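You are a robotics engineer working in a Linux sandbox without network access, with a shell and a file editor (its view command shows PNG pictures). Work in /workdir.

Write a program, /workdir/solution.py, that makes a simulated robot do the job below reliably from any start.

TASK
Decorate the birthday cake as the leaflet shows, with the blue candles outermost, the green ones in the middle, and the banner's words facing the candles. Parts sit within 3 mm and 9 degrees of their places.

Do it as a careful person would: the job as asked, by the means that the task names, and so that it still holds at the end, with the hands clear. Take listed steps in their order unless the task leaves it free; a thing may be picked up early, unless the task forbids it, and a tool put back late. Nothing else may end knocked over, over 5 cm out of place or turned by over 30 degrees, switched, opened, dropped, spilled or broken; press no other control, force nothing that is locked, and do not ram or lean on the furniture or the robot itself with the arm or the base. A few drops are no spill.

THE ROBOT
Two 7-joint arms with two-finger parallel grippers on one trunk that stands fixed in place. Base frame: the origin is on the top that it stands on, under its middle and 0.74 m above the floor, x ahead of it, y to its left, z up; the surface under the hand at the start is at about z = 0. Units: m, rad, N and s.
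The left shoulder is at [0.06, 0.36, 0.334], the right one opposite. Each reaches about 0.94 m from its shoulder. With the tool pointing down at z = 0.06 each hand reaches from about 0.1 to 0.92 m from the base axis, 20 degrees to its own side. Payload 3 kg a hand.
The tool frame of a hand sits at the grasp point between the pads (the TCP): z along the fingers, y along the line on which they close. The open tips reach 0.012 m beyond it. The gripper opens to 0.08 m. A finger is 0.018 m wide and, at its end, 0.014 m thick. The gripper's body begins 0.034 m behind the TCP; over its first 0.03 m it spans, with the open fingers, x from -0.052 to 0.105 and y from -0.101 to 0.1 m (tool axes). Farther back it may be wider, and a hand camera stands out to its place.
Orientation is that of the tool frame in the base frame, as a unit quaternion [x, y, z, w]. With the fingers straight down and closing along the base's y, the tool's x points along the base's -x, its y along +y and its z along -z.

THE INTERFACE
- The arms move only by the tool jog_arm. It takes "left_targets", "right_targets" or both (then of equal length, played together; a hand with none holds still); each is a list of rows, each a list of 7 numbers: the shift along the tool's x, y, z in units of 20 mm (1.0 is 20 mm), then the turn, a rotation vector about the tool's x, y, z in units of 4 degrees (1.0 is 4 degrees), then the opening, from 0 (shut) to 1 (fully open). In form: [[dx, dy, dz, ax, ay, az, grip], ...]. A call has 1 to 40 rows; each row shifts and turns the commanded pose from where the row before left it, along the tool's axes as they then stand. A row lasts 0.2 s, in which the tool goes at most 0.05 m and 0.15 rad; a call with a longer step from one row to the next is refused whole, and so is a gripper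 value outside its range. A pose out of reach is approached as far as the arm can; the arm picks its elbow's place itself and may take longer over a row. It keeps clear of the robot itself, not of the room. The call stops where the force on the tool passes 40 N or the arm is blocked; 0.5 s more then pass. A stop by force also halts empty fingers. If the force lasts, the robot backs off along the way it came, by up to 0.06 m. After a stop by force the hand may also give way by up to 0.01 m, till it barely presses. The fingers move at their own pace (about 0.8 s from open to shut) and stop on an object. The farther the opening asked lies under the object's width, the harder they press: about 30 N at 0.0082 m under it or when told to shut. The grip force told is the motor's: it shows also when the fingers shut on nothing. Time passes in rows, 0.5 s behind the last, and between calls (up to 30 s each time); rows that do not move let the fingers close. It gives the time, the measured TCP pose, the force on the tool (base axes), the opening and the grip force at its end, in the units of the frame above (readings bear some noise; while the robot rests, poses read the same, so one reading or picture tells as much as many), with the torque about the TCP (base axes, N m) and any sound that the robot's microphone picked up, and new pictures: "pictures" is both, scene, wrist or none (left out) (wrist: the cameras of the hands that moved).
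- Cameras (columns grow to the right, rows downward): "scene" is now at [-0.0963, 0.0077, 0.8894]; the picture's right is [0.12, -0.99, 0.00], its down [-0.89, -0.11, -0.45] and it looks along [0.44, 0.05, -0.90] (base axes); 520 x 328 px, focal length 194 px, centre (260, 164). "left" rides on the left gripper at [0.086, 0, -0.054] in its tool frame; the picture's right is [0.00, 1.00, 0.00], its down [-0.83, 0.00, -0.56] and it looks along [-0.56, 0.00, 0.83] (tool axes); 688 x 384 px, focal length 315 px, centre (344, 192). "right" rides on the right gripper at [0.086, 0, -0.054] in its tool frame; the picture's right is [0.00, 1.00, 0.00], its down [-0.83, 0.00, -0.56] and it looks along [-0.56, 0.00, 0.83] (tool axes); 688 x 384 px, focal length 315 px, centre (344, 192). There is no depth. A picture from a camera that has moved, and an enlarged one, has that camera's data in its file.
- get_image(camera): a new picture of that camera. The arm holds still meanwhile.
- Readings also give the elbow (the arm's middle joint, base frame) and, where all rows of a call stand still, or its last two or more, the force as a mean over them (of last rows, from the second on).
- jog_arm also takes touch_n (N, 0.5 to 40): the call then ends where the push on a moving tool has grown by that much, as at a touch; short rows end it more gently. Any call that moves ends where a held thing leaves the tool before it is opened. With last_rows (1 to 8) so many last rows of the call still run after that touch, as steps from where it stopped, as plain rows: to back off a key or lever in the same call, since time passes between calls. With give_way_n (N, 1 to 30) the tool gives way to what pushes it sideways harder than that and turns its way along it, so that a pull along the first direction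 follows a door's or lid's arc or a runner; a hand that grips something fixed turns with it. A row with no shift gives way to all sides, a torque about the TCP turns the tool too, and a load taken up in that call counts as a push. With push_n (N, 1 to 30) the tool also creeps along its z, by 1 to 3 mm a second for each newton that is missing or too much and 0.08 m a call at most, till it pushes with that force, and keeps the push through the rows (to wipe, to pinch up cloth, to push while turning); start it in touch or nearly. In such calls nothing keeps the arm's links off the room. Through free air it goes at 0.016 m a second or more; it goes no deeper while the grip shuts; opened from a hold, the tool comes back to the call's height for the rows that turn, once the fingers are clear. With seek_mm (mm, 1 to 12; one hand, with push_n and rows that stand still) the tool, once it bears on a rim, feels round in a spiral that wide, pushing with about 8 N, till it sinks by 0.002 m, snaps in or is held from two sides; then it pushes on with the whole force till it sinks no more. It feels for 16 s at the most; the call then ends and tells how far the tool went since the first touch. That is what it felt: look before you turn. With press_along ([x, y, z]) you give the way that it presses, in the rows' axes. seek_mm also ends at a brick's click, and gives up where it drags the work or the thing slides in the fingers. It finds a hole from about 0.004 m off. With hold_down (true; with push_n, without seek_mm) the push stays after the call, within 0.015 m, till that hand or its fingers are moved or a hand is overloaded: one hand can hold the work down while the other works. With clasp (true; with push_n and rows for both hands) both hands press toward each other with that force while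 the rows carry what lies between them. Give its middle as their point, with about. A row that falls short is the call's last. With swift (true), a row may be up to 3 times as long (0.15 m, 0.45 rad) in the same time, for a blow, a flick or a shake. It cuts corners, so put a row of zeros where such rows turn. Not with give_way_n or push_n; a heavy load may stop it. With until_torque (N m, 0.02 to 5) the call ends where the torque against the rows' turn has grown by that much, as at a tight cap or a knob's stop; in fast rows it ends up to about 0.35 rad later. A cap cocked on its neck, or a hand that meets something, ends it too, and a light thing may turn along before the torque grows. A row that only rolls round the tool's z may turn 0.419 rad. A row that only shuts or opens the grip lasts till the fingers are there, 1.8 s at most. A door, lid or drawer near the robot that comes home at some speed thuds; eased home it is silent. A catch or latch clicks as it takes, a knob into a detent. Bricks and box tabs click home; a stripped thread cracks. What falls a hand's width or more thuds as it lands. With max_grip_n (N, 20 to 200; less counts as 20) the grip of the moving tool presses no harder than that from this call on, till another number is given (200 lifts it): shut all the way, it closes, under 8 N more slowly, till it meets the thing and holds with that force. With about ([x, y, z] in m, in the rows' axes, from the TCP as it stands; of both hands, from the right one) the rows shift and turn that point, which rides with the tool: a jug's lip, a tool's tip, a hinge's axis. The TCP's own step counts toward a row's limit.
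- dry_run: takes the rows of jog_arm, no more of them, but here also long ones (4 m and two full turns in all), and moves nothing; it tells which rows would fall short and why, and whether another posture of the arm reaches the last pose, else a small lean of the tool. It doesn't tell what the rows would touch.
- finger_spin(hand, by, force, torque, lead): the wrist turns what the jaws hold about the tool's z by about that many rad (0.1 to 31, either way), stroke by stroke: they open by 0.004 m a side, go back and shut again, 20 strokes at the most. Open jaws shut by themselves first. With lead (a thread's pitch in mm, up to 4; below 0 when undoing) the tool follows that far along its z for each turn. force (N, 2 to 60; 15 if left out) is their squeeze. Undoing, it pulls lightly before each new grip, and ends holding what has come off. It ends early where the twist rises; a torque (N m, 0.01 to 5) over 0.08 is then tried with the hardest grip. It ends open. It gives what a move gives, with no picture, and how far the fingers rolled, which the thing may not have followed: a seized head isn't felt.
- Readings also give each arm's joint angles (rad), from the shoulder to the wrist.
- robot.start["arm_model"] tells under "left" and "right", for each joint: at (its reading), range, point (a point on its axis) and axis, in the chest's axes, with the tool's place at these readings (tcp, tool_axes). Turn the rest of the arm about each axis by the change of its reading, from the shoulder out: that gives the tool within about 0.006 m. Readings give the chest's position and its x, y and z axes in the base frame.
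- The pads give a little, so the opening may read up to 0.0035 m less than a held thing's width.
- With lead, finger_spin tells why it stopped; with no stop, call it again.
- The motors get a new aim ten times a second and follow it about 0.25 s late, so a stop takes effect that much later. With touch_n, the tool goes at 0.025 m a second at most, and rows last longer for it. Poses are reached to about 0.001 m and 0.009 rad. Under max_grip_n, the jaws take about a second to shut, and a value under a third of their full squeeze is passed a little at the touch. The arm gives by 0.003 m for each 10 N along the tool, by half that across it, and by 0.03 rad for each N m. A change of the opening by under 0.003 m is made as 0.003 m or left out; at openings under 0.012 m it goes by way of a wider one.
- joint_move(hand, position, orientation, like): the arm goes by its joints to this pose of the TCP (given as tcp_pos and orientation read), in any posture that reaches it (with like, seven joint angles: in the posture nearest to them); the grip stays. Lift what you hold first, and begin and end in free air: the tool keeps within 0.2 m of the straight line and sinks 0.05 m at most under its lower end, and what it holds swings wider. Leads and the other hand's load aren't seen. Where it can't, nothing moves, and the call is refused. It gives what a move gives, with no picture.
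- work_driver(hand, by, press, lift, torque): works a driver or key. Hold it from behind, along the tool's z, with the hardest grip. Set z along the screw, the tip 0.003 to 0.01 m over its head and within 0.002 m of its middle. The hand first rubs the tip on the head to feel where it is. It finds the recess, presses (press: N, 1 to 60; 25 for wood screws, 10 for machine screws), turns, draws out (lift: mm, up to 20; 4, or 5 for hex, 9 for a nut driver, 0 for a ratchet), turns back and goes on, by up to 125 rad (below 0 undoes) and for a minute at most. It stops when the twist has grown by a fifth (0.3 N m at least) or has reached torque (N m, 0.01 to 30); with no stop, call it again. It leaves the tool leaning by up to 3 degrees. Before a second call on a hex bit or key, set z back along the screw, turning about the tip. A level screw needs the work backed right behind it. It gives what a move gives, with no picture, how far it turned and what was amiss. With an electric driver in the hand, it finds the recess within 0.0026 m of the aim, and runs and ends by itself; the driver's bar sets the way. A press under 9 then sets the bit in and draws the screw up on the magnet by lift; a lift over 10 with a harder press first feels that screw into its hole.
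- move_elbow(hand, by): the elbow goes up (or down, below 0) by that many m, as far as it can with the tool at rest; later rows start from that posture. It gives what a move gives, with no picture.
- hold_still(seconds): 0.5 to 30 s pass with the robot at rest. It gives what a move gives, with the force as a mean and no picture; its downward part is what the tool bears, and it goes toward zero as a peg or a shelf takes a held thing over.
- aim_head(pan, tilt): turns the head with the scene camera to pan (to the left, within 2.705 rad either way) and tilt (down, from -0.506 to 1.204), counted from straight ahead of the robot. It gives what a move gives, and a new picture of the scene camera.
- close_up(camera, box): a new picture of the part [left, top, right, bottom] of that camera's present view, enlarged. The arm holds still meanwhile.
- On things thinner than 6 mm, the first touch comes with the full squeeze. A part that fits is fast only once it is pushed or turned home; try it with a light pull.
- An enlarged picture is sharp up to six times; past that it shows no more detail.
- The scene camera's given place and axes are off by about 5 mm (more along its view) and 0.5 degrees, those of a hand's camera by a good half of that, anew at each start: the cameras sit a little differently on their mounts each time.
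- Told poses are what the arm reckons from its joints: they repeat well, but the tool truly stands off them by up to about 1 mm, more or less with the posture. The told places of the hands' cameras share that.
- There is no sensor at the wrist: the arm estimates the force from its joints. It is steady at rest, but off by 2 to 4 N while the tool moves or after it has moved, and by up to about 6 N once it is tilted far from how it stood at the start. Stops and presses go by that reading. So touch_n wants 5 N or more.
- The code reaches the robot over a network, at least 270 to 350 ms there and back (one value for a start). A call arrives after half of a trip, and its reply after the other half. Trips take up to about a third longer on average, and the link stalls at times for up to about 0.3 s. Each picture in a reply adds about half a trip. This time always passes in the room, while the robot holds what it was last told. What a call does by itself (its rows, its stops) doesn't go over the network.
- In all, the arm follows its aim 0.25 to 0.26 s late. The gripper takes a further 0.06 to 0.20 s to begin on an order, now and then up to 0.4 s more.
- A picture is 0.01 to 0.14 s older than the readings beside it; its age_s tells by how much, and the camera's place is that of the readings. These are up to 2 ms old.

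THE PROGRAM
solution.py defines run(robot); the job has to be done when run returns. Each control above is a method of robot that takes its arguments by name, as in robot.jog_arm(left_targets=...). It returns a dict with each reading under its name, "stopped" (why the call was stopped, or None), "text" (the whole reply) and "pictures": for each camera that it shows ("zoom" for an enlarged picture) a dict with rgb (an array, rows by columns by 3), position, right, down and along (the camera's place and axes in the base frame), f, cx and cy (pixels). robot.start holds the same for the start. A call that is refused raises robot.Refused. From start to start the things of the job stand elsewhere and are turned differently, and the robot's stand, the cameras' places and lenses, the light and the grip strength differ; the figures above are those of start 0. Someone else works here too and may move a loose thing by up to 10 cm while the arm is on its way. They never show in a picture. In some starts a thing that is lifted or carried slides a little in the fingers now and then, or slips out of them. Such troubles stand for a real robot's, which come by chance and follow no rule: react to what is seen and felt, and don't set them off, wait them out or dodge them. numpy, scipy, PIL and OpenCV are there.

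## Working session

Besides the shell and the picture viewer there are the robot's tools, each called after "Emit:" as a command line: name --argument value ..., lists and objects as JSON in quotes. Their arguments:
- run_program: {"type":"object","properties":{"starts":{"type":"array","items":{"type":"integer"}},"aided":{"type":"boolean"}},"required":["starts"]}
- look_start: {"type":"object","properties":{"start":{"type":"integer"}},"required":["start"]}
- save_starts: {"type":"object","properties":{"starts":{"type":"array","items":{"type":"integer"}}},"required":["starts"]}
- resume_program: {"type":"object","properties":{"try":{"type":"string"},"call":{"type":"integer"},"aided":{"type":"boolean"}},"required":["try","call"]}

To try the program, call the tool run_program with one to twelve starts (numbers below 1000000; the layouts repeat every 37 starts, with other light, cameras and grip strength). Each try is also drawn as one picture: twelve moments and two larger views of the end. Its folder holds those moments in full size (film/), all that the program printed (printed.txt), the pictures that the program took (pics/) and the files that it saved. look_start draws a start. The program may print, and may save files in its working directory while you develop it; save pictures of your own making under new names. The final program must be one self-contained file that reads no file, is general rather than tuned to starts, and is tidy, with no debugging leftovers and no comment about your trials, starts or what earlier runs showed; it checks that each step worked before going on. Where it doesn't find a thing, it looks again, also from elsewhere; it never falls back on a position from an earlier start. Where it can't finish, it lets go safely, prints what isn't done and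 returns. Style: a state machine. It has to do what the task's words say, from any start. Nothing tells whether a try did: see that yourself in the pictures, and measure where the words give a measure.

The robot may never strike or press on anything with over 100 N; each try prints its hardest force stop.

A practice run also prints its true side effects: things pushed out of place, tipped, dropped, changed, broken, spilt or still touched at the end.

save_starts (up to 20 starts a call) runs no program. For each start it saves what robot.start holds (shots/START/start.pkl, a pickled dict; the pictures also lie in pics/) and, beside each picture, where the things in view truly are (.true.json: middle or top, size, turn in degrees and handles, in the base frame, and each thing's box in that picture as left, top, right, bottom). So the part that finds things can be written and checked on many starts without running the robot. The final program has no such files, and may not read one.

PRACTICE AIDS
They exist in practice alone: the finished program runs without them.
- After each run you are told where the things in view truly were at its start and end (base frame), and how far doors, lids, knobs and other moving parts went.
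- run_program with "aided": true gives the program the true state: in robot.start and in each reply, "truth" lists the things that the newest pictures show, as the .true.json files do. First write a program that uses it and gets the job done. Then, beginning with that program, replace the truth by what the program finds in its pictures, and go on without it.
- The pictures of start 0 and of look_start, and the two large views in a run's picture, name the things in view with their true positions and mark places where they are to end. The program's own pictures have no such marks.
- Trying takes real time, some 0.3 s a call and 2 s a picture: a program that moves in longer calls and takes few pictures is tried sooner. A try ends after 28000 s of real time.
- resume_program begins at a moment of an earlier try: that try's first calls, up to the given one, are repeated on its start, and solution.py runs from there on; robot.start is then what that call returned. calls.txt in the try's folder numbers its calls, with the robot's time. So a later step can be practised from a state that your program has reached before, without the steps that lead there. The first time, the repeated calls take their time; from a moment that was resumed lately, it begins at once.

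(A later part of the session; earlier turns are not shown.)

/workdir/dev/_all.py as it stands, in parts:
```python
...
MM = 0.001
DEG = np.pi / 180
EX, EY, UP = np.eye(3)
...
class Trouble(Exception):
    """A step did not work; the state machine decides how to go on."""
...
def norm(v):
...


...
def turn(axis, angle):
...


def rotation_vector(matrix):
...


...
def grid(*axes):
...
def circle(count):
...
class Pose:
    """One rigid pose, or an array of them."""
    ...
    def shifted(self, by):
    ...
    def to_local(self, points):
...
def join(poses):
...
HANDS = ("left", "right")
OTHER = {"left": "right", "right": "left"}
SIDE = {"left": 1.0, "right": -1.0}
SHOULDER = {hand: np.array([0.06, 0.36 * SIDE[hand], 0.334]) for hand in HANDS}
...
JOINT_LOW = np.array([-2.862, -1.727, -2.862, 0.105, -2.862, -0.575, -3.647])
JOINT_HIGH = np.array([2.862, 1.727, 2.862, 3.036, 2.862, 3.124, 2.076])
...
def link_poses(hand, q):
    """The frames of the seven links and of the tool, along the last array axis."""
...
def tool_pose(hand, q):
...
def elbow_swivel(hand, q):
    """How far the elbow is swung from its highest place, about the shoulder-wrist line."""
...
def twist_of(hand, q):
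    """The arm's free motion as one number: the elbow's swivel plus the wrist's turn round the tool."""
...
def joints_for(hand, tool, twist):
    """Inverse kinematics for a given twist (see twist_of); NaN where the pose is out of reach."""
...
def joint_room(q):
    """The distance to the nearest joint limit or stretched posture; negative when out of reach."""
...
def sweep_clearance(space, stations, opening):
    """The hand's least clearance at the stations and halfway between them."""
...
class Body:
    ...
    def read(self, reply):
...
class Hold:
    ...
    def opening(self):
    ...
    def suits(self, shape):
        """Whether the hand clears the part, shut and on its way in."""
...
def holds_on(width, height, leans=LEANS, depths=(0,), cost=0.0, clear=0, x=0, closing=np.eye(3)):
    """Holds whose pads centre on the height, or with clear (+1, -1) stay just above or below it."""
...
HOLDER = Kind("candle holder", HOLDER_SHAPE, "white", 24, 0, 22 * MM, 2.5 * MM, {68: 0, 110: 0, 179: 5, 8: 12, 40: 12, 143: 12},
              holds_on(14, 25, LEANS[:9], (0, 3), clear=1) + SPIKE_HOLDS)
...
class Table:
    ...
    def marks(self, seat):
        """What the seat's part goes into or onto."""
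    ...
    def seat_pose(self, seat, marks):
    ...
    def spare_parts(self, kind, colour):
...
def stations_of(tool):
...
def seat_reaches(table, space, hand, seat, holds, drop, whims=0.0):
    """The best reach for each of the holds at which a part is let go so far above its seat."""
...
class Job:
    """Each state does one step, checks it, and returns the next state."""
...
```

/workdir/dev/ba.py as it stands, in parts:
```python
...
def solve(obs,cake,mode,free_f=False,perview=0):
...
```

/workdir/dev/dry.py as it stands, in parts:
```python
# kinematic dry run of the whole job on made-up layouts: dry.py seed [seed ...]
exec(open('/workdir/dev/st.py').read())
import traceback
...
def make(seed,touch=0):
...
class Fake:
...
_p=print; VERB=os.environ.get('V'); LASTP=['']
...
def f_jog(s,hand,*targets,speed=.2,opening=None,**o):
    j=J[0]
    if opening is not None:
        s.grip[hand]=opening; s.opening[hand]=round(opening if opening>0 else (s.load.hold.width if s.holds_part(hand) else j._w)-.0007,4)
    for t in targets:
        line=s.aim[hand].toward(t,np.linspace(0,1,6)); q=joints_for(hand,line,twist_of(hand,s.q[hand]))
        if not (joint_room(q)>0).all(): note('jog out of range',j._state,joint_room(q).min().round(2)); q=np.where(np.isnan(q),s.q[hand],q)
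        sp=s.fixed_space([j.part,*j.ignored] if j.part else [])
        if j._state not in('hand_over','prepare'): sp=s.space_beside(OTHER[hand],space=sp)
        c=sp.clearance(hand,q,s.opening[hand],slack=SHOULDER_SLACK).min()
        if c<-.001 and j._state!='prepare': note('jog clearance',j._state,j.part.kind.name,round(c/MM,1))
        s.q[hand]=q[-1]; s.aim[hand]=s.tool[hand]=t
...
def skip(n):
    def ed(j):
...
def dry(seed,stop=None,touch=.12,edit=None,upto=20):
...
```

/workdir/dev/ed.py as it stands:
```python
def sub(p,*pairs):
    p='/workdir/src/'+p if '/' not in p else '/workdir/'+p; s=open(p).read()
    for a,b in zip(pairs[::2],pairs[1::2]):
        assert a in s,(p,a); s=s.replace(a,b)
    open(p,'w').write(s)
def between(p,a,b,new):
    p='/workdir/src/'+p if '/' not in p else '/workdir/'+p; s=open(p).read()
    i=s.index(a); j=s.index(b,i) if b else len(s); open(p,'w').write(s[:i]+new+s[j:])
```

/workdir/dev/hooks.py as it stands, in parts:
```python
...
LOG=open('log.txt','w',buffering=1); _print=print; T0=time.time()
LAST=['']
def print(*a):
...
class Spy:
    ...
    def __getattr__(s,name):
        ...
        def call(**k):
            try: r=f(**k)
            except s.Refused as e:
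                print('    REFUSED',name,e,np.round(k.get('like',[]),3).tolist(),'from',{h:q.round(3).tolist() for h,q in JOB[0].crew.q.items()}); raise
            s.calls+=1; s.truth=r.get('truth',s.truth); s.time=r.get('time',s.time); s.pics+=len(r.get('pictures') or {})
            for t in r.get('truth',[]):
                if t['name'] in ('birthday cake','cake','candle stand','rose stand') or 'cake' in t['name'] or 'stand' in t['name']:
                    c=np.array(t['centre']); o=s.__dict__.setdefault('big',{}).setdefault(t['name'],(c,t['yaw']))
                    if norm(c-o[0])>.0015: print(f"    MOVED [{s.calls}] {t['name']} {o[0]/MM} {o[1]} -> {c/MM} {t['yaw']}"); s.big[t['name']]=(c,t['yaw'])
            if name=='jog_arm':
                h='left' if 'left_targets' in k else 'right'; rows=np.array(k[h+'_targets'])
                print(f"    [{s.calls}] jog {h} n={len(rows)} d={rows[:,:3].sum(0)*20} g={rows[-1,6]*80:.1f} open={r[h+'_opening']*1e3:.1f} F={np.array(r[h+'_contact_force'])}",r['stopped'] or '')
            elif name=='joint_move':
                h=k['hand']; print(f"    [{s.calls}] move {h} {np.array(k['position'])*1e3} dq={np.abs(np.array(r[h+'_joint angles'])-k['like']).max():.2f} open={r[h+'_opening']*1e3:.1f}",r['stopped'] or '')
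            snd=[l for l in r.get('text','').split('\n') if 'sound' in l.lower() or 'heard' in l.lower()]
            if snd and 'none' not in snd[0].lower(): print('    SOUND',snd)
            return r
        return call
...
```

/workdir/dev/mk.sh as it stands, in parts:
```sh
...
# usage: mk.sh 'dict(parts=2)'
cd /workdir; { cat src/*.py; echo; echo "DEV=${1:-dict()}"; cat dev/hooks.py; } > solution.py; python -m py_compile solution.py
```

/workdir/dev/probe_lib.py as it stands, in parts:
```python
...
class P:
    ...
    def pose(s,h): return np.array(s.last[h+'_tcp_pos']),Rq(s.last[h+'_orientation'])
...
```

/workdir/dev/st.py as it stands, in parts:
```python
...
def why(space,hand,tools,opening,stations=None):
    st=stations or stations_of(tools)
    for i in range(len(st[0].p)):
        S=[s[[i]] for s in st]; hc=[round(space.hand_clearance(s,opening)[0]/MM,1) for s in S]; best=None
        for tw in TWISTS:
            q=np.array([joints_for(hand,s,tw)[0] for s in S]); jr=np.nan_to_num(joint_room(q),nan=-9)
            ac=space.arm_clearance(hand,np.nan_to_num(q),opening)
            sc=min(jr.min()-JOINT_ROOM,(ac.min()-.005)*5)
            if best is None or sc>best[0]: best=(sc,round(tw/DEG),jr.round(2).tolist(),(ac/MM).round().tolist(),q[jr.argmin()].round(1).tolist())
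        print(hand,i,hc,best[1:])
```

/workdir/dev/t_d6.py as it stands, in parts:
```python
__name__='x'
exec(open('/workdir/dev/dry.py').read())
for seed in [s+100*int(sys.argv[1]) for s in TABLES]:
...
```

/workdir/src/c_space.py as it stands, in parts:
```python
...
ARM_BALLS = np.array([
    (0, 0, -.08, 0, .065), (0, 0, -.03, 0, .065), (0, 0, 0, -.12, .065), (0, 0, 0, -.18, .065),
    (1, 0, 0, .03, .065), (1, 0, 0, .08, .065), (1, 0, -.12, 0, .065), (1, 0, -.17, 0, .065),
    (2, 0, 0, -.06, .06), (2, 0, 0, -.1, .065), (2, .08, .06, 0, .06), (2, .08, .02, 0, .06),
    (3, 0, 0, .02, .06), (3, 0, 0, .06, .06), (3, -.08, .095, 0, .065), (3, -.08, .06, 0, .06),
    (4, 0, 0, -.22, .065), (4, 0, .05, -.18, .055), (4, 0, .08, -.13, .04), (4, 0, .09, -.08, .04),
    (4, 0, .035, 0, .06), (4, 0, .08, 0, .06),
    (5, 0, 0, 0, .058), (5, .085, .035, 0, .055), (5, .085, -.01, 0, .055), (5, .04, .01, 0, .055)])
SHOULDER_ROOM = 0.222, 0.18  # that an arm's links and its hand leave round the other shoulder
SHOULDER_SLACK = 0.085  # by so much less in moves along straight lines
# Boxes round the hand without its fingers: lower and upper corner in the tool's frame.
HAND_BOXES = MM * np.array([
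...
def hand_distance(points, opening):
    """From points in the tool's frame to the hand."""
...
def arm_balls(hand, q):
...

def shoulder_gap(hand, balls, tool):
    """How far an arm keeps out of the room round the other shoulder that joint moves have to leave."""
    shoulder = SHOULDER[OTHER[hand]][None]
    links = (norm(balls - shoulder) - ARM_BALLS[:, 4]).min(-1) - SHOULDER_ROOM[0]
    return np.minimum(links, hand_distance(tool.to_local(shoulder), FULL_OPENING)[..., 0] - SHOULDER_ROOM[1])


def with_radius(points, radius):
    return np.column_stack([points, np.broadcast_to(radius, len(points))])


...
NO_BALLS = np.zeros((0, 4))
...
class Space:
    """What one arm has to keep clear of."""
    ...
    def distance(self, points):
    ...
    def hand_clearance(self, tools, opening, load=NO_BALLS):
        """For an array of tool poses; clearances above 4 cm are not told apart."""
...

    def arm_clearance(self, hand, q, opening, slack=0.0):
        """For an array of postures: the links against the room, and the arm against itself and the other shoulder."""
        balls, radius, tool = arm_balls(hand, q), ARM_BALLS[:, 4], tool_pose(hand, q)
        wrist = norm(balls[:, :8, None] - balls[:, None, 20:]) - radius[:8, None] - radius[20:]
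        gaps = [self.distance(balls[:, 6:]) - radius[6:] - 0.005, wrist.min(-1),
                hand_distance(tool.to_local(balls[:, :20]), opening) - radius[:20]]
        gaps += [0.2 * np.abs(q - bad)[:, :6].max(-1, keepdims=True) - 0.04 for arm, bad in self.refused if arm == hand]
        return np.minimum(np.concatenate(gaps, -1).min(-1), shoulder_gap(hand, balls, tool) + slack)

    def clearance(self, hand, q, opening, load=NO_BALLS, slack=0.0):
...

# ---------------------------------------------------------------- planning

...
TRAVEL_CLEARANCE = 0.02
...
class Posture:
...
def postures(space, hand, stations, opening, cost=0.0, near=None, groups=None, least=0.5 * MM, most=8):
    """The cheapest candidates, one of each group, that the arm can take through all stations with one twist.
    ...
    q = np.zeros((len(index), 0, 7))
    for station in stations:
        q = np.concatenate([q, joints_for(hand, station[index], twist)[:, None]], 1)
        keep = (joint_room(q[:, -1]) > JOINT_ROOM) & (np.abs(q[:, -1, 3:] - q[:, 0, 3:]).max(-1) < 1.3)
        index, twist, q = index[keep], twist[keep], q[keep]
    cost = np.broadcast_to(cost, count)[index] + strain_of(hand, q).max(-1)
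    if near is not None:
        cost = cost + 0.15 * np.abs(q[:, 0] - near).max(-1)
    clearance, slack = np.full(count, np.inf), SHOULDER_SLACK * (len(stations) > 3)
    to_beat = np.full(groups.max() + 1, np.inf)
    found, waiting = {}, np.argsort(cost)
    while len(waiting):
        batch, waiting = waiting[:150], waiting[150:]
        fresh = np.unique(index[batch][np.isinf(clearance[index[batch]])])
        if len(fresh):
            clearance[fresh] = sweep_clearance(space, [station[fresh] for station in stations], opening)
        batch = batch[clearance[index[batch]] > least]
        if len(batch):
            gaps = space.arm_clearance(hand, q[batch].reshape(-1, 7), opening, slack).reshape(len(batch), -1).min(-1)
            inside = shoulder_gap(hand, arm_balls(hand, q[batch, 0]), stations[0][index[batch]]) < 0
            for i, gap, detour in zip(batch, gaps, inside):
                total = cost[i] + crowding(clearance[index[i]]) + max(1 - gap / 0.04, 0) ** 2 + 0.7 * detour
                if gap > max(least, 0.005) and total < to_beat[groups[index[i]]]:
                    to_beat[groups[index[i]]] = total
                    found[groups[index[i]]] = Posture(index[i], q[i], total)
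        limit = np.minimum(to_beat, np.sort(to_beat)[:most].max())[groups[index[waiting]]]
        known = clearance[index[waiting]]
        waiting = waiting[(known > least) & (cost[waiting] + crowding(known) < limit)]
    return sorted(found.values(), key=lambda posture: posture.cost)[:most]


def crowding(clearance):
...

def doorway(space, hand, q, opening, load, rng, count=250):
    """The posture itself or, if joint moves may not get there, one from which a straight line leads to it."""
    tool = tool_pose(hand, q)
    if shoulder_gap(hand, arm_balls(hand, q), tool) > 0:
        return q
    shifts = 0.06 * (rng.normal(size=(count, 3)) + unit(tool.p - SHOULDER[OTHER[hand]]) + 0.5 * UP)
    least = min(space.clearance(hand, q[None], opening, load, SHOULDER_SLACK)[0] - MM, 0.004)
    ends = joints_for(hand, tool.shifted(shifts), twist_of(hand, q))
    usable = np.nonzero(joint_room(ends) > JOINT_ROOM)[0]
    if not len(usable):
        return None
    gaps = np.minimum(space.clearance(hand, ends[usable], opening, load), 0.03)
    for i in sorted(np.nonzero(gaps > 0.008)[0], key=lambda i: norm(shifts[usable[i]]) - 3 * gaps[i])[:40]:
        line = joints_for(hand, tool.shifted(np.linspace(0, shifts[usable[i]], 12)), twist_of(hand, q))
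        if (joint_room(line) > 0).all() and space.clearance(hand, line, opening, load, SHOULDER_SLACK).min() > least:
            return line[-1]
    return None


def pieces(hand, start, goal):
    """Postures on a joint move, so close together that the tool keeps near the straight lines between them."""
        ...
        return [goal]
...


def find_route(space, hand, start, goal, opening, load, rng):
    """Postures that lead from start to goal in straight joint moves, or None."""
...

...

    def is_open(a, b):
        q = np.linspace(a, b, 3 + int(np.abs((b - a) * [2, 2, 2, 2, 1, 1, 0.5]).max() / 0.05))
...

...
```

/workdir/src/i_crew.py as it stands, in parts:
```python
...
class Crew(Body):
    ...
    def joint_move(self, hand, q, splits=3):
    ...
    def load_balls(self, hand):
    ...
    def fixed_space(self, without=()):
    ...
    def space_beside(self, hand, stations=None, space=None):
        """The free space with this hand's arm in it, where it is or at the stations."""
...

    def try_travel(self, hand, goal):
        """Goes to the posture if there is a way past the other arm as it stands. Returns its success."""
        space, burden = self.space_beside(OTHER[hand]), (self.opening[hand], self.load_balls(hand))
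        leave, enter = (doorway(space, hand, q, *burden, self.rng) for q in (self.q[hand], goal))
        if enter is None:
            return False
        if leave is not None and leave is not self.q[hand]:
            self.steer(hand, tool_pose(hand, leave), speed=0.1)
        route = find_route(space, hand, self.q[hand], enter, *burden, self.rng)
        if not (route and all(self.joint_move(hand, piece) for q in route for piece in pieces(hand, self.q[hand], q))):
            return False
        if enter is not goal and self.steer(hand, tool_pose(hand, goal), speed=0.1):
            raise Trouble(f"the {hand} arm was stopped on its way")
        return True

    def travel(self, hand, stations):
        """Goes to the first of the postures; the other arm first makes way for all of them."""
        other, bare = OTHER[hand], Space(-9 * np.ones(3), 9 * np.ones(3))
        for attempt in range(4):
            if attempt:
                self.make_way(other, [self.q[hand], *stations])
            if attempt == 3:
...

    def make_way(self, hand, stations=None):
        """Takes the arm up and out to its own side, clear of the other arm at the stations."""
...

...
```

```bash
cd /workdir; python - <<'E'
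exec(open('/workdir/dev/ed.py').read())
sub('c_space.py','''(5, .085, -.01, 0, .055), (5, .04, .01, 0, .055)])
SHOULDER_ROOM = 0.222, 0.18  # that an arm's links and its hand leave round the other shoulder
SHOULDER_SLACK = 0.085  # by so much less in moves along straight lines
''','''(5, .085, -.01, 0, .055), (5, .04, .01, 0, .055),
    (5, .088, .055, 0, .05)])
SHOULDER_ROOM = 0.125  # that an arm leaves round the other shoulder
''')
between('c_space.py','def shoulder_gap(','def with_radius(','')
between('c_space.py','    def arm_clearance(','# ---------------------------------------------------------------- planning','''    def arm_gaps(self, hand, q, opening):
        """For an array of postures: the links' gap to the room, the arm's to the robot, and to refused postures."""
        balls, radius, tool = arm_balls(hand, q), ARM_BALLS[:, 4], tool_pose(hand, q)
        shoulder = SHOULDER[OTHER[hand]][None]
        own = [(norm(balls[:, :8, None] - balls[:, None, 20:]) - radius[:8, None] - radius[20:]).min(-1) - 0.005,
               hand_distance(tool.to_local(balls[:, :20]), opening) - radius[:20],
               norm(balls - shoulder) - radius - SHOULDER_ROOM,
               hand_distance(tool.to_local(shoulder), opening) - SHOULDER_ROOM]
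        refused = [0.2 * np.abs(q - bad)[:, :6].max(-1) - 0.04 for arm, bad in self.refused if arm == hand]
        return np.array([(self.distance(balls[:, 6:]) - radius[6:]).min(-1) - 0.005,
                         np.concatenate(own, -1).min(-1), np.min([np.ones(len(q)), *refused], axis=0)])

    def gaps(self, hand, q, opening, load=NO_BALLS):
        """The same, with the hand's clearance in front."""
        return np.vstack([self.hand_clearance(tool_pose(hand, q), opening, load), self.arm_gaps(hand, q, opening)])


def open_space():
    return Space(np.full(3, -9.0), np.full(3, 9.0))


''')
sub('c_space.py','''    clearance, slack = np.full(count, np.inf), SHOULDER_SLACK * (len(stations) > 3)
    to_beat = np.full(groups.max() + 1, np.inf)
''','''    clearance, to_beat = np.full(count, np.inf), np.full(groups.max() + 1, np.inf)
''','''            gaps = space.arm_clearance(hand, q[batch].reshape(-1, 7), opening, slack).reshape(len(batch), -1).min(-1)
            inside = shoulder_gap(hand, arm_balls(hand, q[batch, 0]), stations[0][index[batch]]) < 0
            for i, gap, detour in zip(batch, gaps, inside):
                total = cost[i] + crowding(clearance[index[i]]) + max(1 - gap / 0.04, 0) ** 2 + 0.7 * detour
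''','''            gaps = space.arm_gaps(hand, q[batch].reshape(-1, 7), opening).min(0).reshape(len(batch), -1).min(-1)
            for i, gap in zip(batch, gaps):
                total = cost[i] + crowding(clearance[index[i]]) + max(1 - gap / 0.04, 0) ** 2
''')
between('c_space.py','def doorway(','def pieces(','')
between('c_space.py','def find_route(','    def is_open(','''def find_route(spaces, hand, start, goal, opening, load, rng):
    """Postures that lead from start to goal in straight joint moves, or None.

    Near its ends a route may have less than the usual clearance, but only of the sort that is short there.
    """
    def gaps(q):
        return np.concatenate([space.gaps(hand, q, opening, load) for space in spaces])

    ends = np.array([start, goal])
    end_points, end_gaps = tool_pose(hand, ends).p, gaps(ends).T[..., None] - MM

    def is_clear(q):
        away = norm(tool_pose(hand, q).p - end_points[:, None])[:, None]
        need = np.maximum(end_gaps + 0.1 * away, np.minimum(end_gaps + 0.5 * away, 2 * MM))
        return (gaps(q) >= np.minimum(need.min(0), TRAVEL_CLEARANCE)).all(0)

''')
between('i_crew.py','    def try_travel(','    def make_way(','''    def try_travel(self, hand, goal):
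        """Goes to the posture if there is a way past the other arm as it stands. Returns its success."""
        spaces = self.fixed_space(), self.space_beside(OTHER[hand], space=open_space())
        route = find_route(spaces, hand, self.q[hand], goal, self.opening[hand], self.load_balls(hand), self.rng)
        return route and all(self.joint_move(hand, piece) for q in route for piece in pieces(hand, self.q[hand], q))

    def travel(self, hand, stations):
        """Goes to the first of the postures; the other arm first makes way for all of them."""
        other = OTHER[hand]
        for attempt in range(4):
            if attempt:
                self.make_way(other, [self.q[hand], *stations])
            if attempt == 3:
                self.make_way(hand)
            space = self.space_beside(other, space=open_space())
            gap = space.gaps(hand, stations, self.opening[hand], self.load_balls(hand))[:2].min()
            if gap > (0.0 if attempt else 0.03) and self.try_travel(hand, stations[0]):
                return
        raise Trouble(f"the {hand} arm finds no way")

''')
s=open('dev/dry.py').read()
s=s.replace("c=sp.clearance(hand,q,s.opening[hand],slack=SHOULDER_SLACK).min()","c=sp.gaps(hand,q,s.opening[hand]).min()")
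open('dev/dry.py','w').write(s)
s=open('dev/st.py').read()
s=s.replace("ac=space.arm_clearance(hand,np.nan_to_num(q),opening)","ac=space.arm_gaps(hand,np.nan_to_num(q),opening).min(0)")
open('dev/st.py','w').write(s)
s=open('dev/hooks.py').read()
s=s.replace('''open={r[h+'_opening']*1e3:.1f}",r['stopped'] or '')
            snd''','''open={r[h+'_opening']*1e3:.1f}",r['stopped'] or '')
            if name in('jog_arm','joint_move'): QLOG.write(f"{s.calls} {name} {h} {list(r['left_joint angles'])} {list(r['right_joint angles'])} {k.get('like')}\\n")
            snd''').replace("LAST=['']","LAST=['']; QLOG=open('q.txt','w',buffering=1)")
open('dev/hooks.py','w').write(s)
E
grep -n "clearance(\|doorway\|SHOULDER_" src/*.py | grep -v "hand_clearance\|sweep_clear"
cat > dev/t_seats.py <<'E'
# for each layout and cake yaw: the cheapest direct seating cost of each seat
exec(open('/workdir/dev/dry.py').read().split("if __name__")[0])
for seed in map(int,sys.argv[1:]):
    s,t=make(seed); j=J[0]=Job(Fake()); j.table=j.crew.table=t; out=[]
    for k,seat in enumerate(t.seats):
        sp=j.crew.fixed_space(t.spare_parts(seat.kind,seat.colour))
        r=[x for hand in HANDS for x in seat_reaches(t,sp,hand,seat,seat.kind.holds,seat.kind.drop)[:1]]
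        b=min(r,key=lambda x:x.cost,default=None); out.append(f'{b.hand[0]}{b.cost:.1f}' if b else '----')
        p=t.spare_parts(seat.kind,seat.colour)[0]; p.pose=t.seat_pose(seat,t.marks(seat)); p.base=t.cake; seat.part=p
    _p(f'{seed:3d}',t.cake.pose.p[:2].round(2),f'{t.cake.pose.yaw/DEG:4.0f}',' '.join(out),flush=True)
E
export OMP_NUM_THREADS=1; (python dev/t_seats.py 4 104 204 304 > /tmp/s1.txt &); python dev/t_seats.py 6 106 206 306; sleep 5; cat /tmp/s1.txt
```

```text
src/c_space.py:13:SHOULDER_ROOM = 0.125  # that an arm leaves round the other shoulder
src/c_space.py:140:               norm(balls - shoulder) - radius - SHOULDER_ROOM,
src/c_space.py:141:               hand_distance(tool.to_local(shoulder), opening) - SHOULDER_ROOM]
  6 [ 0.36 -0.34]  -88 r0.3 l0.2 r0.3 r0.0 r0.0 l0.1 l0.1 r0.1 l0.6 l0.4 l1.1 l1.8 r2.1 r2.0 l0.1 l0.2 l0.6 r0.9 r0.5 r0.4
106 [ 0.36 -0.34]    2 r0.2 l0.3 l0.2 l0.1 r0.0 l0.2 l0.1 r0.1 ---- r2.1 r0.9 r0.7 r1.0 r0.8 r0.3 r0.2 r0.1 r0.0 r0.2 r0.1
206 [ 0.36 -0.34]   92 l0.2 r0.3 l0.2 l0.1 l0.1 l0.9 l0.5 l0.1 r0.3 r0.6 r0.6 l0.6 l0.9 l0.8 r0.0 r0.0 l0.1 l0.0 l0.0 r0.1
306 [ 0.36 -0.34] -178 l0.2 l0.2 l0.3 r0.0 l0.1 r0.0 r0.1 r0.7 l0.3 l0.4 l0.6 l0.6 l1.1 ---- l0.1 l0.0 l0.0 l0.1 l0.1 l0.5
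  4 [ 0.26 -0.26]    0 l0.3 l0.3 l0.2 l0.1 r0.1 l0.6 l0.5 l0.1 ---- ---- r2.9 r1.8 l1.2 l0.8 r2.8 r1.6 r0.4 l0.2 l0.2 l0.3
104 [ 0.26 -0.26]   90 l0.3 l0.3 l0.3 r1.4 l0.1 r1.6 r3.3 r0.4 r1.7 l0.6 l0.6 l0.6 l0.9 r1.0 l0.2 l0.1 l0.1 l0.1 l0.0 l0.1
204 [ 0.26 -0.26] -180 l0.2 l0.2 l0.3 l0.1 r1.7 l0.1 l0.1 r1.7 r0.3 l0.4 l0.6 l0.9 l2.3 ---- r0.1 l0.0 l0.0 l0.0 l0.1 l0.8
304 [ 0.26 -0.26]  -90 l0.3 l0.2 l0.4 r0.1 l0.1 l0.3 l0.1 l0.4 l0.7 r3.2 ---- ---- ---- ---- l0.3 l0.2 l1.8 ---- ---- r2.1
```

```bash
cd /workdir; cat > /tmp/a.py <<'E'
exec(open('/workdir/dev/dry.py').read().split("if __name__")[0])
SHOULDER_ROOM=-1
HH=[h for h in holds_on(14,25,DEG*np.arange(-100,101,10),(0,),clear=1) if h.suits(HOLDER.shape)]
spins=Pose(R=turn(UP,circle(48)))
for seed,k in ((4,8),(4,9),(106,8),(306,13),(204,13),(304,10),(304,11),(304,12),(304,13)):
    s,t=make(seed); j=J[0]=Job(Fake()); j.table=j.crew.table=t; skip(8)(j); seat=t.seats[k]
    sp=t.space(); pose=t.seat_pose(seat,t.marks(seat)).shifted(2.5*MM*UP)
    a,b=grid(np.arange(48),np.arange(len(HH))); tools=pose@spins[a]@join([h.tool for h in HH])[b]
    _p(seed,k,pose.p.round(3))
    for name,st in (('seat',[tools,tools.shifted(.03*UP),tools.shifted(-.03*tools.z)]),('all',stations_of(tools))):
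      hc=sweep_clearance(sp,st,.024); ok=np.nonzero(hc>.001)[0]
      for hand in HANDS:
        best=[]
        for tw in DEG*np.arange(-160,161,10):
            q=np.stack([joints_for(hand,x[ok],tw) for x in st],1); jr=joint_room(q).min(-1)
            for i in np.nonzero(jr>.03)[0]:
                best.append((ok[i],tw,q[i],jr[i]))
        if not best: _p('   ',name,hand,'no ik',len(ok)); continue
        Q=np.array([x[2] for x in best]); n=len(Q); q=Q.reshape(-1,7)
        g=sp.arm_gaps(hand,q,.024)[:2].min(0).reshape(n,-1).min(-1)
        sh=SHOULDER[OTHER[hand]][None]; sg=np.minimum((norm(arm_balls(hand,q)-sh)-ARM_BALLS[:,4]).min(-1),hand_distance(tool_pose(hand,q).to_local(sh),.024)[:,0]).reshape(n,-1).min(-1)
        jr=np.array([x[3] for x in best]); idx=np.array([x[0] for x in best])
        score=np.minimum(np.minimum(g-.005,(sg-.1)/2),np.minimum((jr-.05)/10,hc[idx]*3)); i=score.argmax()
        _p('   ',name,hand,n,f'good {(score>0).sum()} gap {g[i]/MM:.0f} sh {sg[i]/MM:.0f} jr {jr[i]:.2f} hc {hc[idx[i]]/MM:.1f} tw {best[i][1]/DEG:.0f} z',tools.z[idx[i]].round(2),'x',tools.x[idx[i]].round(1),Q[i,0].round(1))
E
python /tmp/a.py
```

```text
4 8 [ 0.192 -0.278  0.068]
    seat left 188 good 0 gap 34 sh 61 jr 0.30 hc 2.7 tw -110 z [ 0.15  0.09 -0.98] x [0.9 0.5 0.2] [ 0.4  1.4  1.4  1.7 -1.5  1.6 -0.5]
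    seat right no ik 7
    all left 161 good 0 gap 34 sh 61 jr 0.15 hc 2.7 tw -120 z [ 0.15  0.09 -0.98] x [0.9 0.5 0.2] [-2.7 -1.5 -1.5  1.6 -1.6  1.8 -0.6]
    all right no ik 6
4 9 [ 0.211 -0.31   0.068]
    seat left 511 good 49 gap 17 sh 123 jr 0.20 hc 5.5 tw -110 z [-0.11 -0.14 -0.98] x [-0.6 -0.8  0.2] [ 0.4  1.3  1.3  1.7 -1.3  1.1 -3.4]
    seat right no ik 23
    all left 503 good 17 gap 23 sh 102 jr 0.87 hc 3.2 tw -50 z [ 0.  0. -1.] x [0.8 0.6 0. ] [ 0.7  0.7  0.8  1.6 -0.6  1.1 -0.8]
    all right no ik 23
106 8 [ 0.296 -0.362  0.068]
    seat left 717 good 0 gap 34 sh 94 jr 0.21 hc 2.7 tw -100 z [ 0.15  0.09 -0.98] x [0.8 0.5 0.2] [ 0.7  1.5  1.4  1.  -1.6  1.6 -0.9]
    seat right no ik 74
    all left 566 good 0 gap 34 sh 92 jr 0.21 hc 2.7 tw -100 z [ 0.15  0.09 -0.98] x [0.8 0.5 0.2] [ 0.7  1.4  1.5  1.  -1.6  1.7 -0.9]
    all right no ik 70
306 13 [ 0.295 -0.325  0.068]
    seat left 1659 good 354 gap 58 sh 148 jr 0.24 hc 4.4 tw -110 z [ 0.15 -0.08 -0.98] x [-0.9  0.5 -0.2] [ 0.4  1.5  1.4  1.5 -1.6  1.4  1.4]
    seat right no ik 75
    all left 1596 good 172 gap 59 sh 127 jr 0.25 hc 3.2 tw -110 z [ 0.14 -0.1  -0.98] x [-0.8  0.6 -0.2] [ 0.4  1.4  1.5  1.5 -1.5  1.5  1.3]
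    all right no ik 73
204 13 [ 0.192 -0.242  0.068]
    seat left 49 good 9 gap 33 sh 131 jr 0.33 hc 1.7 tw -90 z [ 0.39 -0.51 -0.77] x [ 0.5 -0.6  0.6] [ 0.1  1.4  1.4  2.2 -2.3  1.2 -1.5]
    seat right 38 good 0 gap -0 sh 340 jr 0.17 hc 1.2 tw 100 z [ 0.44 -0.75 -0.5 ] x [-0.3  0.4 -0.9] [-0.3  1.   1.4  2.9 -1.2  2.  -2.8]
    all left 48 good 9 gap 22 sh 102 jr 0.76 hc 1.7 tw -50 z [ 0.39 -0.51 -0.77] x [ 0.5 -0.6  0.6] [ 0.6  0.3  0.8  2.3 -1.7  0.4 -1.3]
    all right 28 good 0 gap -10 sh 317 jr 0.12 hc 1.2 tw 70 z [ 0.44 -0.75 -0.5 ] x [ 0.3 -0.4  0.9] [ 2.7 -0.7 -1.3  2.8 -0.8  1.8  0.1]
304 10 [ 0.192 -0.242  0.068]
    seat left 1247 good 289 gap 25 sh 140 jr 0.61 hc 6.7 tw -90 z [-0.33  0.09 -0.94] x [-0.9  0.2  0.3] [ 0.3  1.1  1.1  1.8 -0.7  1.1  1.5]
    seat right 38 good 0 gap -0 sh 340 jr 0.17 hc 1.2 tw 100 z [ 0.44 -0.75 -0.5 ] x [-0.3  0.4 -0.9] [-0.3  1.   1.4  2.9 -1.2  2.  -2.8]
    all left 1207 good 220 gap 33 sh 130 jr 0.76 hc 6.7 tw -50 z [-0.34  0.04 -0.94] x [-0.9  0.1  0.3] [ 0.5  0.7  0.9  1.8 -0.2  1.1  1.3]
    all right 28 good 0 gap -10 sh 317 jr 0.09 hc 1.2 tw 40 z [ 0.44 -0.75 -0.5 ] x [-0.3  0.4 -0.9] [ 2.5 -0.4 -1.   2.8 -0.7  1.6 -3.2]
304 11 [ 0.192 -0.278  0.068]
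    seat left 1335 good 237 gap 19 sh 124 jr 0.51 hc 4.3 tw -90 z [-0.34  0.04 -0.94] x [-0.9  0.1  0.3] [ 0.4  1.1  1.1  1.6 -0.7  1.1  1.6]
    seat right no ik 54
    all left 1328 good 122 gap 27 sh 128 jr 0.34 hc 2.5 tw -120 z [-0.14 -0.11 -0.98] x [ 0.8  0.6 -0.2] [ 0.2  1.3  1.5  1.8 -1.2  1.3 -0.5]
    all right no ik 54
304 12 [ 0.211 -0.31   0.068]
    seat left 622 good 39 gap 38 sh 116 jr 0.13 hc 3.1 tw -50 z [-0.16 -0.07 -0.98] x [-0.9 -0.4  0.2] [ 0.7  0.8  0.7  1.7 -0.4  0.8  1.9]
    seat right no ik 28
    all left 619 good 0 gap 58 sh 97 jr 0.87 hc 7.0 tw -50 z [ 0.  0. -1.] x [0.7 0.7 0. ] [ 0.7  0.7  0.8  1.6 -0.6  1.1 -0.7]
    all right no ik 28
304 13 [ 0.243 -0.328  0.068]
    seat left 314 good 0 gap 57 sh 89 jr 0.14 hc 3.2 tw -110 z [ 0.11  0.14 -0.98] x [-0.6 -0.8 -0.2] [ 0.6  1.5  1.5  1.3 -1.6  1.7 -3.5]
    seat right 91 good 67 gap 20 sh 441 jr 0.21 hc 3.6 tw -130 z [-0.13  0.93 -0.34] x [-0.   0.3  0.9] [ 1.1  1.4 -1.3  2.8  1.4  2.5 -0.4]
    all left 303 good 0 gap 57 sh 80 jr 0.12 hc 3.2 tw -110 z [ 0.11  0.14 -0.98] x [-0.6 -0.8 -0.2] [-2.5 -1.4 -1.5  1.2 -1.5  1.8 -3.5]
    all right 27 good 18 gap 20 sh 438 jr 0.19 hc 3.6 tw -130 z [-0.13  0.93 -0.34] x [-0.   0.3  0.9] [ 1.   1.3 -1.5  2.7  1.   2.4 -0.5]
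```

```bash
cd /workdir; cat > /tmp/a.py <<'E'
exec(open('/workdir/dev/dry.py').read().split("if __name__")[0])
L=np.arange(-100,101,10); H=holds_on(14,25,DEG*L,(0,),clear=1)
spins=Pose(R=turn(UP,circle(24)))
for seed,k in ((304,11),(4,8)):
    s,t=make(seed); j=J[0]=Job(Fake()); j.table=j.crew.table=t; skip(8)(j); seat=t.seats[k]
    sp=t.space(); pose=t.seat_pose(seat,t.marks(seat)).shifted(2.5*MM*UP)
    for l,h in zip(L,H):
        if h.suits(HOLDER.shape) and l%20==0: _p(f'{l:4d}',(h.tool.p/MM).round(1),' '.join(f'{x:3.0f}' for x in sp.hand_clearance(pose@spins@h.tool,.024)/MM))
    _p([(p.kind.name[:4],(p.middle/MM).round().astype(int).tolist()) for p in t.parts if p.base is t.cake])
E
python /tmp/a.py
```

```text
-100 [-3.2  0.  35.4] -47 -38 -29 -32 -48 -72 -60 -71 -72 -76 -67 -75 -52 -38 -47 -55 -67 -80 -99 -85 -99 -80 -67 -55
 -80 [-3.2  0.  36.5] -33 -19 -16 -32 -47 -54 -49 -59 -54 -59 -51 -54 -50 -33 -33 -47 -62 -80 -81 -81 -81 -80 -62 -47
 -60 [-2.8  0.  38.4] -16  -6 -18 -32 -34 -34 -22 -47 -53 -51 -22 -34 -34 -34 -20 -32 -43 -51 -51 -51 -51 -51 -43 -32
 -40 [-2.1  0.  39.5]  -6  -1 -12 -23 -23 -11 -15 -45 -49 -49 -21 -10 -23 -23 -21 -16 -22 -21 -19 -17 -21 -13 -14 -16
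 -20 [-1.1  0.  39.5]  -1  -4 -11 -11 -11  -4 -14 -26 -26 -26 -19  -0 -11 -11 -11  -4   1  -5  -6  -5  -2  -6  -4  -3
   0 [ 0.   0.  38.5]  -3  -3  -3  -3  -3   2   4   7   4   2  -0  -1  -3  -3  -3  -3  -3   2   4   6   4   2  -0  -1
  20 [ 1.1  0.  39.5] -11 -11 -11  -4   1   4   5   7   3  -6  -4  -3  -1  -4 -11 -11 -11  -4   5   5   5   2  -0  -0
  40 [ 2.1  0.  39.5] -23 -23 -21 -14 -22 -21 -19 -17 -21 -13 -14 -13  -0  -1 -12 -23 -23 -11 -10 -11  -8 -12  -8 -10
  60 [ 2.8  0.  38.4] -34 -34 -20 -22 -32 -32 -27 -31 -30 -28 -22 -17 -11 -11 -18 -32 -34 -34 -22 -28 -27 -29 -22 -34
  80 [ 3.2  0.  36.5] -50 -33 -30 -30 -30 -30 -30 -30 -32 -30 -30 -30 -30 -25 -16 -32 -47 -54 -49 -59 -54 -59 -51 -54
 100 [ 3.2  0.  35.4] -52 -38 -46 -49 -53 -53 -53 -53 -53 -53 -53 -49 -46 -38 -27 -32 -48 -72 -60 -71 -72 -76 -67 -75
[('post', [309, -199, 122]), ('post', [309, -319, 122]), ('star', [309, -199, 206]), ('star', [309, -319, 206]), ('bann', [309, -259, 165]), ('rose', [247, -260, 86]), ('rose', [269, -226, 86]), ('rose', [269, -294, 86])]
-100 [-3.2  0.  35.4] -60 -71 -72 -76 -67 -75 -52 -38 -47 -55 -67 -80 -99 -85 -99 -80 -67 -55 -47 -38 -29 -32 -48 -72
 -80 [-3.2  0.  36.5] -49 -59 -54 -59 -51 -54 -50 -33 -33 -47 -62 -80 -81 -81 -81 -80 -62 -47 -33 -19 -16 -32 -47 -54
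 -60 [-2.8  0.  38.4] -22 -47 -53 -51 -22 -34 -34 -34 -19 -32 -43 -51 -51 -51 -51 -51 -43 -32 -23 -20 -18 -32 -34 -34
 -40 [-2.1  0.  39.5] -15 -45 -49 -49 -21 -10 -23 -23 -17 -16 -13 -25 -26 -24 -25 -28 -28 -28 -27 -27 -28 -24 -23 -11
 -20 [-1.1  0.  39.5] -14 -26 -26 -26 -19  -0 -11 -11 -11 -10 -17 -23 -23 -28 -26 -19 -24 -25 -25 -24 -23 -26 -28 -20
   0 [ 0.   0.  38.5] -28 -19  -6  -1  -0  -1  -3  -3 -12 -16 -19 -28 -28 -19  -6 -14 -11  -7  -8  -3 -12 -16 -19 -28
  20 [ 1.1  0.  39.5] -23 -28 -26 -19 -24 -25 -25 -24 -23 -26 -28 -20  -7   5   5   2  -7 -14 -15 -11 -11 -10 -17 -23
  40 [ 2.1  0.  39.5] -26 -24 -25 -28 -28 -28 -27 -27 -28 -24 -23 -11 -10 -11  -8 -12  -8 -10 -23 -23 -17  -4 -11 -25
  60 [ 2.8  0.  38.4] -25 -27 -31 -28 -28 -28 -23 -20 -18 -32 -34 -34 -22 -28 -27 -29 -22 -34 -34 -34 -19  -7  -7 -18
  80 [ 3.2  0.  36.5] -30 -30 -30 -30 -30 -30 -30 -25 -16 -32 -47 -54 -49 -59 -54 -59 -51 -54 -50 -33 -30 -30 -30 -30
 100 [ 3.2  0.  35.4] -53 -53 -53 -53 -53 -49 -46 -38 -27 -32 -48 -72 -60 -71 -72 -76 -67 -75 -52 -38 -46 -49 -53 -53
[('post', [201, -212, 122]), ('post', [321, -211, 122]), ('star', [201, -212, 206]), ('star', [321, -211, 206]), ('bann', [261, -212, 165]), ('rose', [261, -274, 86]), ('rose', [227, -252, 86]), ('rose', [295, -252, 86])]
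```

```bash
cd /workdir; cat > /tmp/b.py <<'E'
exec(open('/workdir/dev/dry.py').read().split("if __name__")[0])
SHOULDER_ROOM=-1
def ik(hand,tools,q):
    m=-SIDE[hand]; sg=np.array([m,1,m,-1,m,-1,m])
    for it in range(60):
        L=link_poses(hand,q); p,R=L.p[:,7],L.R[:,7]
        e=np.concatenate([tools.p-p,.3*rotation_vector(tools.R@np.swapaxes(R,1,2))],1)
        ax=L.z[:,:7]*sg[:,None]; Jm=np.concatenate([np.cross(ax,p[:,None]-L.p[:,:7]),.3*ax],2).transpose(0,2,1)
        dq=(np.swapaxes(Jm,1,2)@np.linalg.solve(Jm@np.swapaxes(Jm,1,2)+1e-4*np.eye(6),e[...,None]))[...,0]
        q=np.clip(q+dq/np.maximum(np.abs(dq).max(1,keepdims=True)/.4,1),JOINT_LOW+.08,JOINT_HIGH-.08)
    return q,norm(e)<3e-4
HH=[h for h in holds_on(14,25,DEG*np.arange(-70,71,10),(0,),clear=1) if h.suits(HOLDER.shape)]
spins=Pose(R=turn(UP,circle(48))); rng=np.random.default_rng(0)
for seed,k in ((4,8),(4,9),(106,8),(306,13),(204,13),(304,11),(304,12),(304,13)):
    s,t=make(seed); j=J[0]=Job(Fake()); j.table=j.crew.table=t; skip(8)(j); seat=t.seats[k]
    sp=t.space(); pose=t.seat_pose(seat,t.marks(seat)).shifted(2.5*MM*UP)
    a,b=grid(np.arange(48),np.arange(len(HH))); tools=pose@spins[a]@join([h.tool for h in HH])[b]
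    hc=sweep_clearance(sp,stations_of(tools),.024); ok=np.nonzero(hc>.001)[0]
    idx=rng.choice(ok,6000); q,good=ik('right',tools[idx],rng.uniform(JOINT_LOW,JOINT_HIGH,(6000,7)))
    q,idx=q[good],idx[good]; _p(seed,k,pose.p.round(3),len(ok),good.sum())
    if len(q):
        g=sp.arm_gaps('right',q,.024); sc=np.minimum(g.min(0),joint_room(q)/8)
        for i in np.argsort(-sc)[:3]: _p('    ',(g[:2,i]/MM).round(),round(hc[idx[i]]/MM,1),q[i].round(2),'tw',round(twist_of('right',q[i])/DEG),'sw',round(elbow_swivel('right',q[i])/DEG),tools.z[idx[i]].round(2),tools.x[idx[i]].round(1))
E
python /tmp/b.py
```

```text
4 8 [ 0.192 -0.278  0.068] 6 0
4 9 [ 0.211 -0.31   0.068] 23 45
     [ 4. -4.] 5.5 [-0.86  0.22  1.5   2.89  2.54 -0.49 -2.84] tw -125 sw 13 [-0.11 -0.14 -0.98] [-0.6 -0.8  0.2]
     [46. -8.] 5.5 [-1.29 -0.38  1.52  2.89 -2.54 -0.49  1.86] tw 109 sw -22 [-0.11 -0.14 -0.98] [-0.6 -0.8  0.2]
     [  2. -11.] 3.1 [-0.88  0.24  1.6   2.93  2.43 -0.49 -2.91] tw -116 sw 14 [-0.07 -0.16 -0.98] [-0.4 -0.9  0.2]
106 8 [ 0.296 -0.362  0.068] 70 251
     [57. 39.] 2.7 [ 2.31  0.02 -2.66  2.85 -2.5  -0.25  1.61] tw 136 sw -1 [ 0.15  0.09 -0.98] [-0.8 -0.5 -0.2]
     [57. 36.] 2.7 [-0.88 -0.02  0.53  2.85 -2.5  -0.25 -1.54] tw 136 sw -1 [ 0.15  0.09 -0.98] [0.8 0.5 0.2]
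     [77. 23.] 2.6 [-2.14  1.05  1.3   2.8   2.58 -0.31 -1.28] tw -57 sw 60 [ 0.44  0.63 -0.64] [0.4 0.5 0.8]
306 13 [ 0.295 -0.325  0.068] 73 295
     [57. 41.] 2.7 [-0.43 -0.01  0.9   2.83  2.58 -0.26  1.5 ] tw -143 sw 0 [ 0.15 -0.08 -0.98] [ 0.9 -0.5  0.2]
     [57. 42.] 2.7 [-0.43 -0.01  0.9   2.83  2.58 -0.26 -1.64] tw -143 sw 0 [ 0.15 -0.08 -0.98] [-0.9  0.5 -0.2]
     [57. 76.] 2.7 [ 0.01 -0.01  0.47  2.83  2.56 -0.26 -1.62] tw -142 sw 0 [ 0.15 -0.08 -0.98] [-0.9  0.5 -0.2]
204 13 [ 0.192 -0.242  0.068] 6 822
     [17. 12.] 1.2 [ 0.55  0.03  0.79  2.94 -0.71  1.19 -3.26] tw 18 sw 1 [ 0.44 -0.75 -0.5 ] [-0.3  0.4 -0.9]
     [17. 13.] 1.2 [-2.59 -0.03 -2.35  2.94 -0.71  1.19 -0.12] tw 18 sw 1 [ 0.44 -0.75 -0.5 ] [ 0.3 -0.4  0.9]
     [17. 13.] 1.2 [-2.59 -0.03 -2.36  2.94 -0.71  1.19 -0.12] tw 18 sw 1 [ 0.44 -0.75 -0.5 ] [ 0.3 -0.4  0.9]
304 11 [ 0.192 -0.278  0.068] 54 13
     [5. 2.] 4.5 [-1.59 -0.1   1.9   2.86 -2.78 -0.44 -3.18] tw 149 sw -6 [-0.17 -0.   -0.98] [-1.  -0.   0.2]
     [ 4. -1.] 2.5 [-0.67  0.19  1.38  2.85  2.75 -0.46  0.44] tw -140 sw 11 [-0.14 -0.11 -0.98] [ 0.8  0.6 -0.2]
     [15. -2.] 2.5 [-1.3  -0.2   1.75  2.85 -2.78 -0.46 -0.57] tw 141 sw -11 [-0.14 -0.11 -0.98] [ 0.8  0.6 -0.2]
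304 12 [ 0.211 -0.31   0.068] 28 41
     [10.  2.] 5.5 [-0.73  0.14  1.24  2.84  2.78 -0.46 -2.94] tw -147 sw 8 [-0.14 -0.11 -0.98] [-0.8 -0.6  0.2]
     [10.  2.] 5.5 [ 2.35 -0.16 -1.82  2.85  2.73 -0.46 -2.87] tw -141 sw 9 [-0.14 -0.11 -0.98] [-0.8 -0.6  0.2]
     [18. -1.] 2.5 [-0.91  0.19  1.34  2.84  2.78 -0.46 -2.62] tw -142 sw 11 [-0.17 -0.05 -0.98] [-0.9 -0.3  0.2]
304 13 [ 0.243 -0.328  0.068] 23 187
     [43. 21.] 3.6 [ 1.04  1.22 -1.29  2.81  1.31  2.31 -0.4 ] tw -117 sw -70 [-0.13  0.93 -0.34] [-0.   0.3  0.9]
     [43. 21.] 3.6 [-2.34 -0.6   1.93  2.86  1.12  1.74 -0.2 ] tw -69 sw -33 [-0.13  0.93 -0.34] [-0.   0.3  0.9]
     [43. 21.] 3.6 [-2.26 -0.75  1.89  2.84  1.18  1.88 -0.26] tw -82 sw -43 [-0.13  0.93 -0.34] [-0.   0.3  0.9]
```

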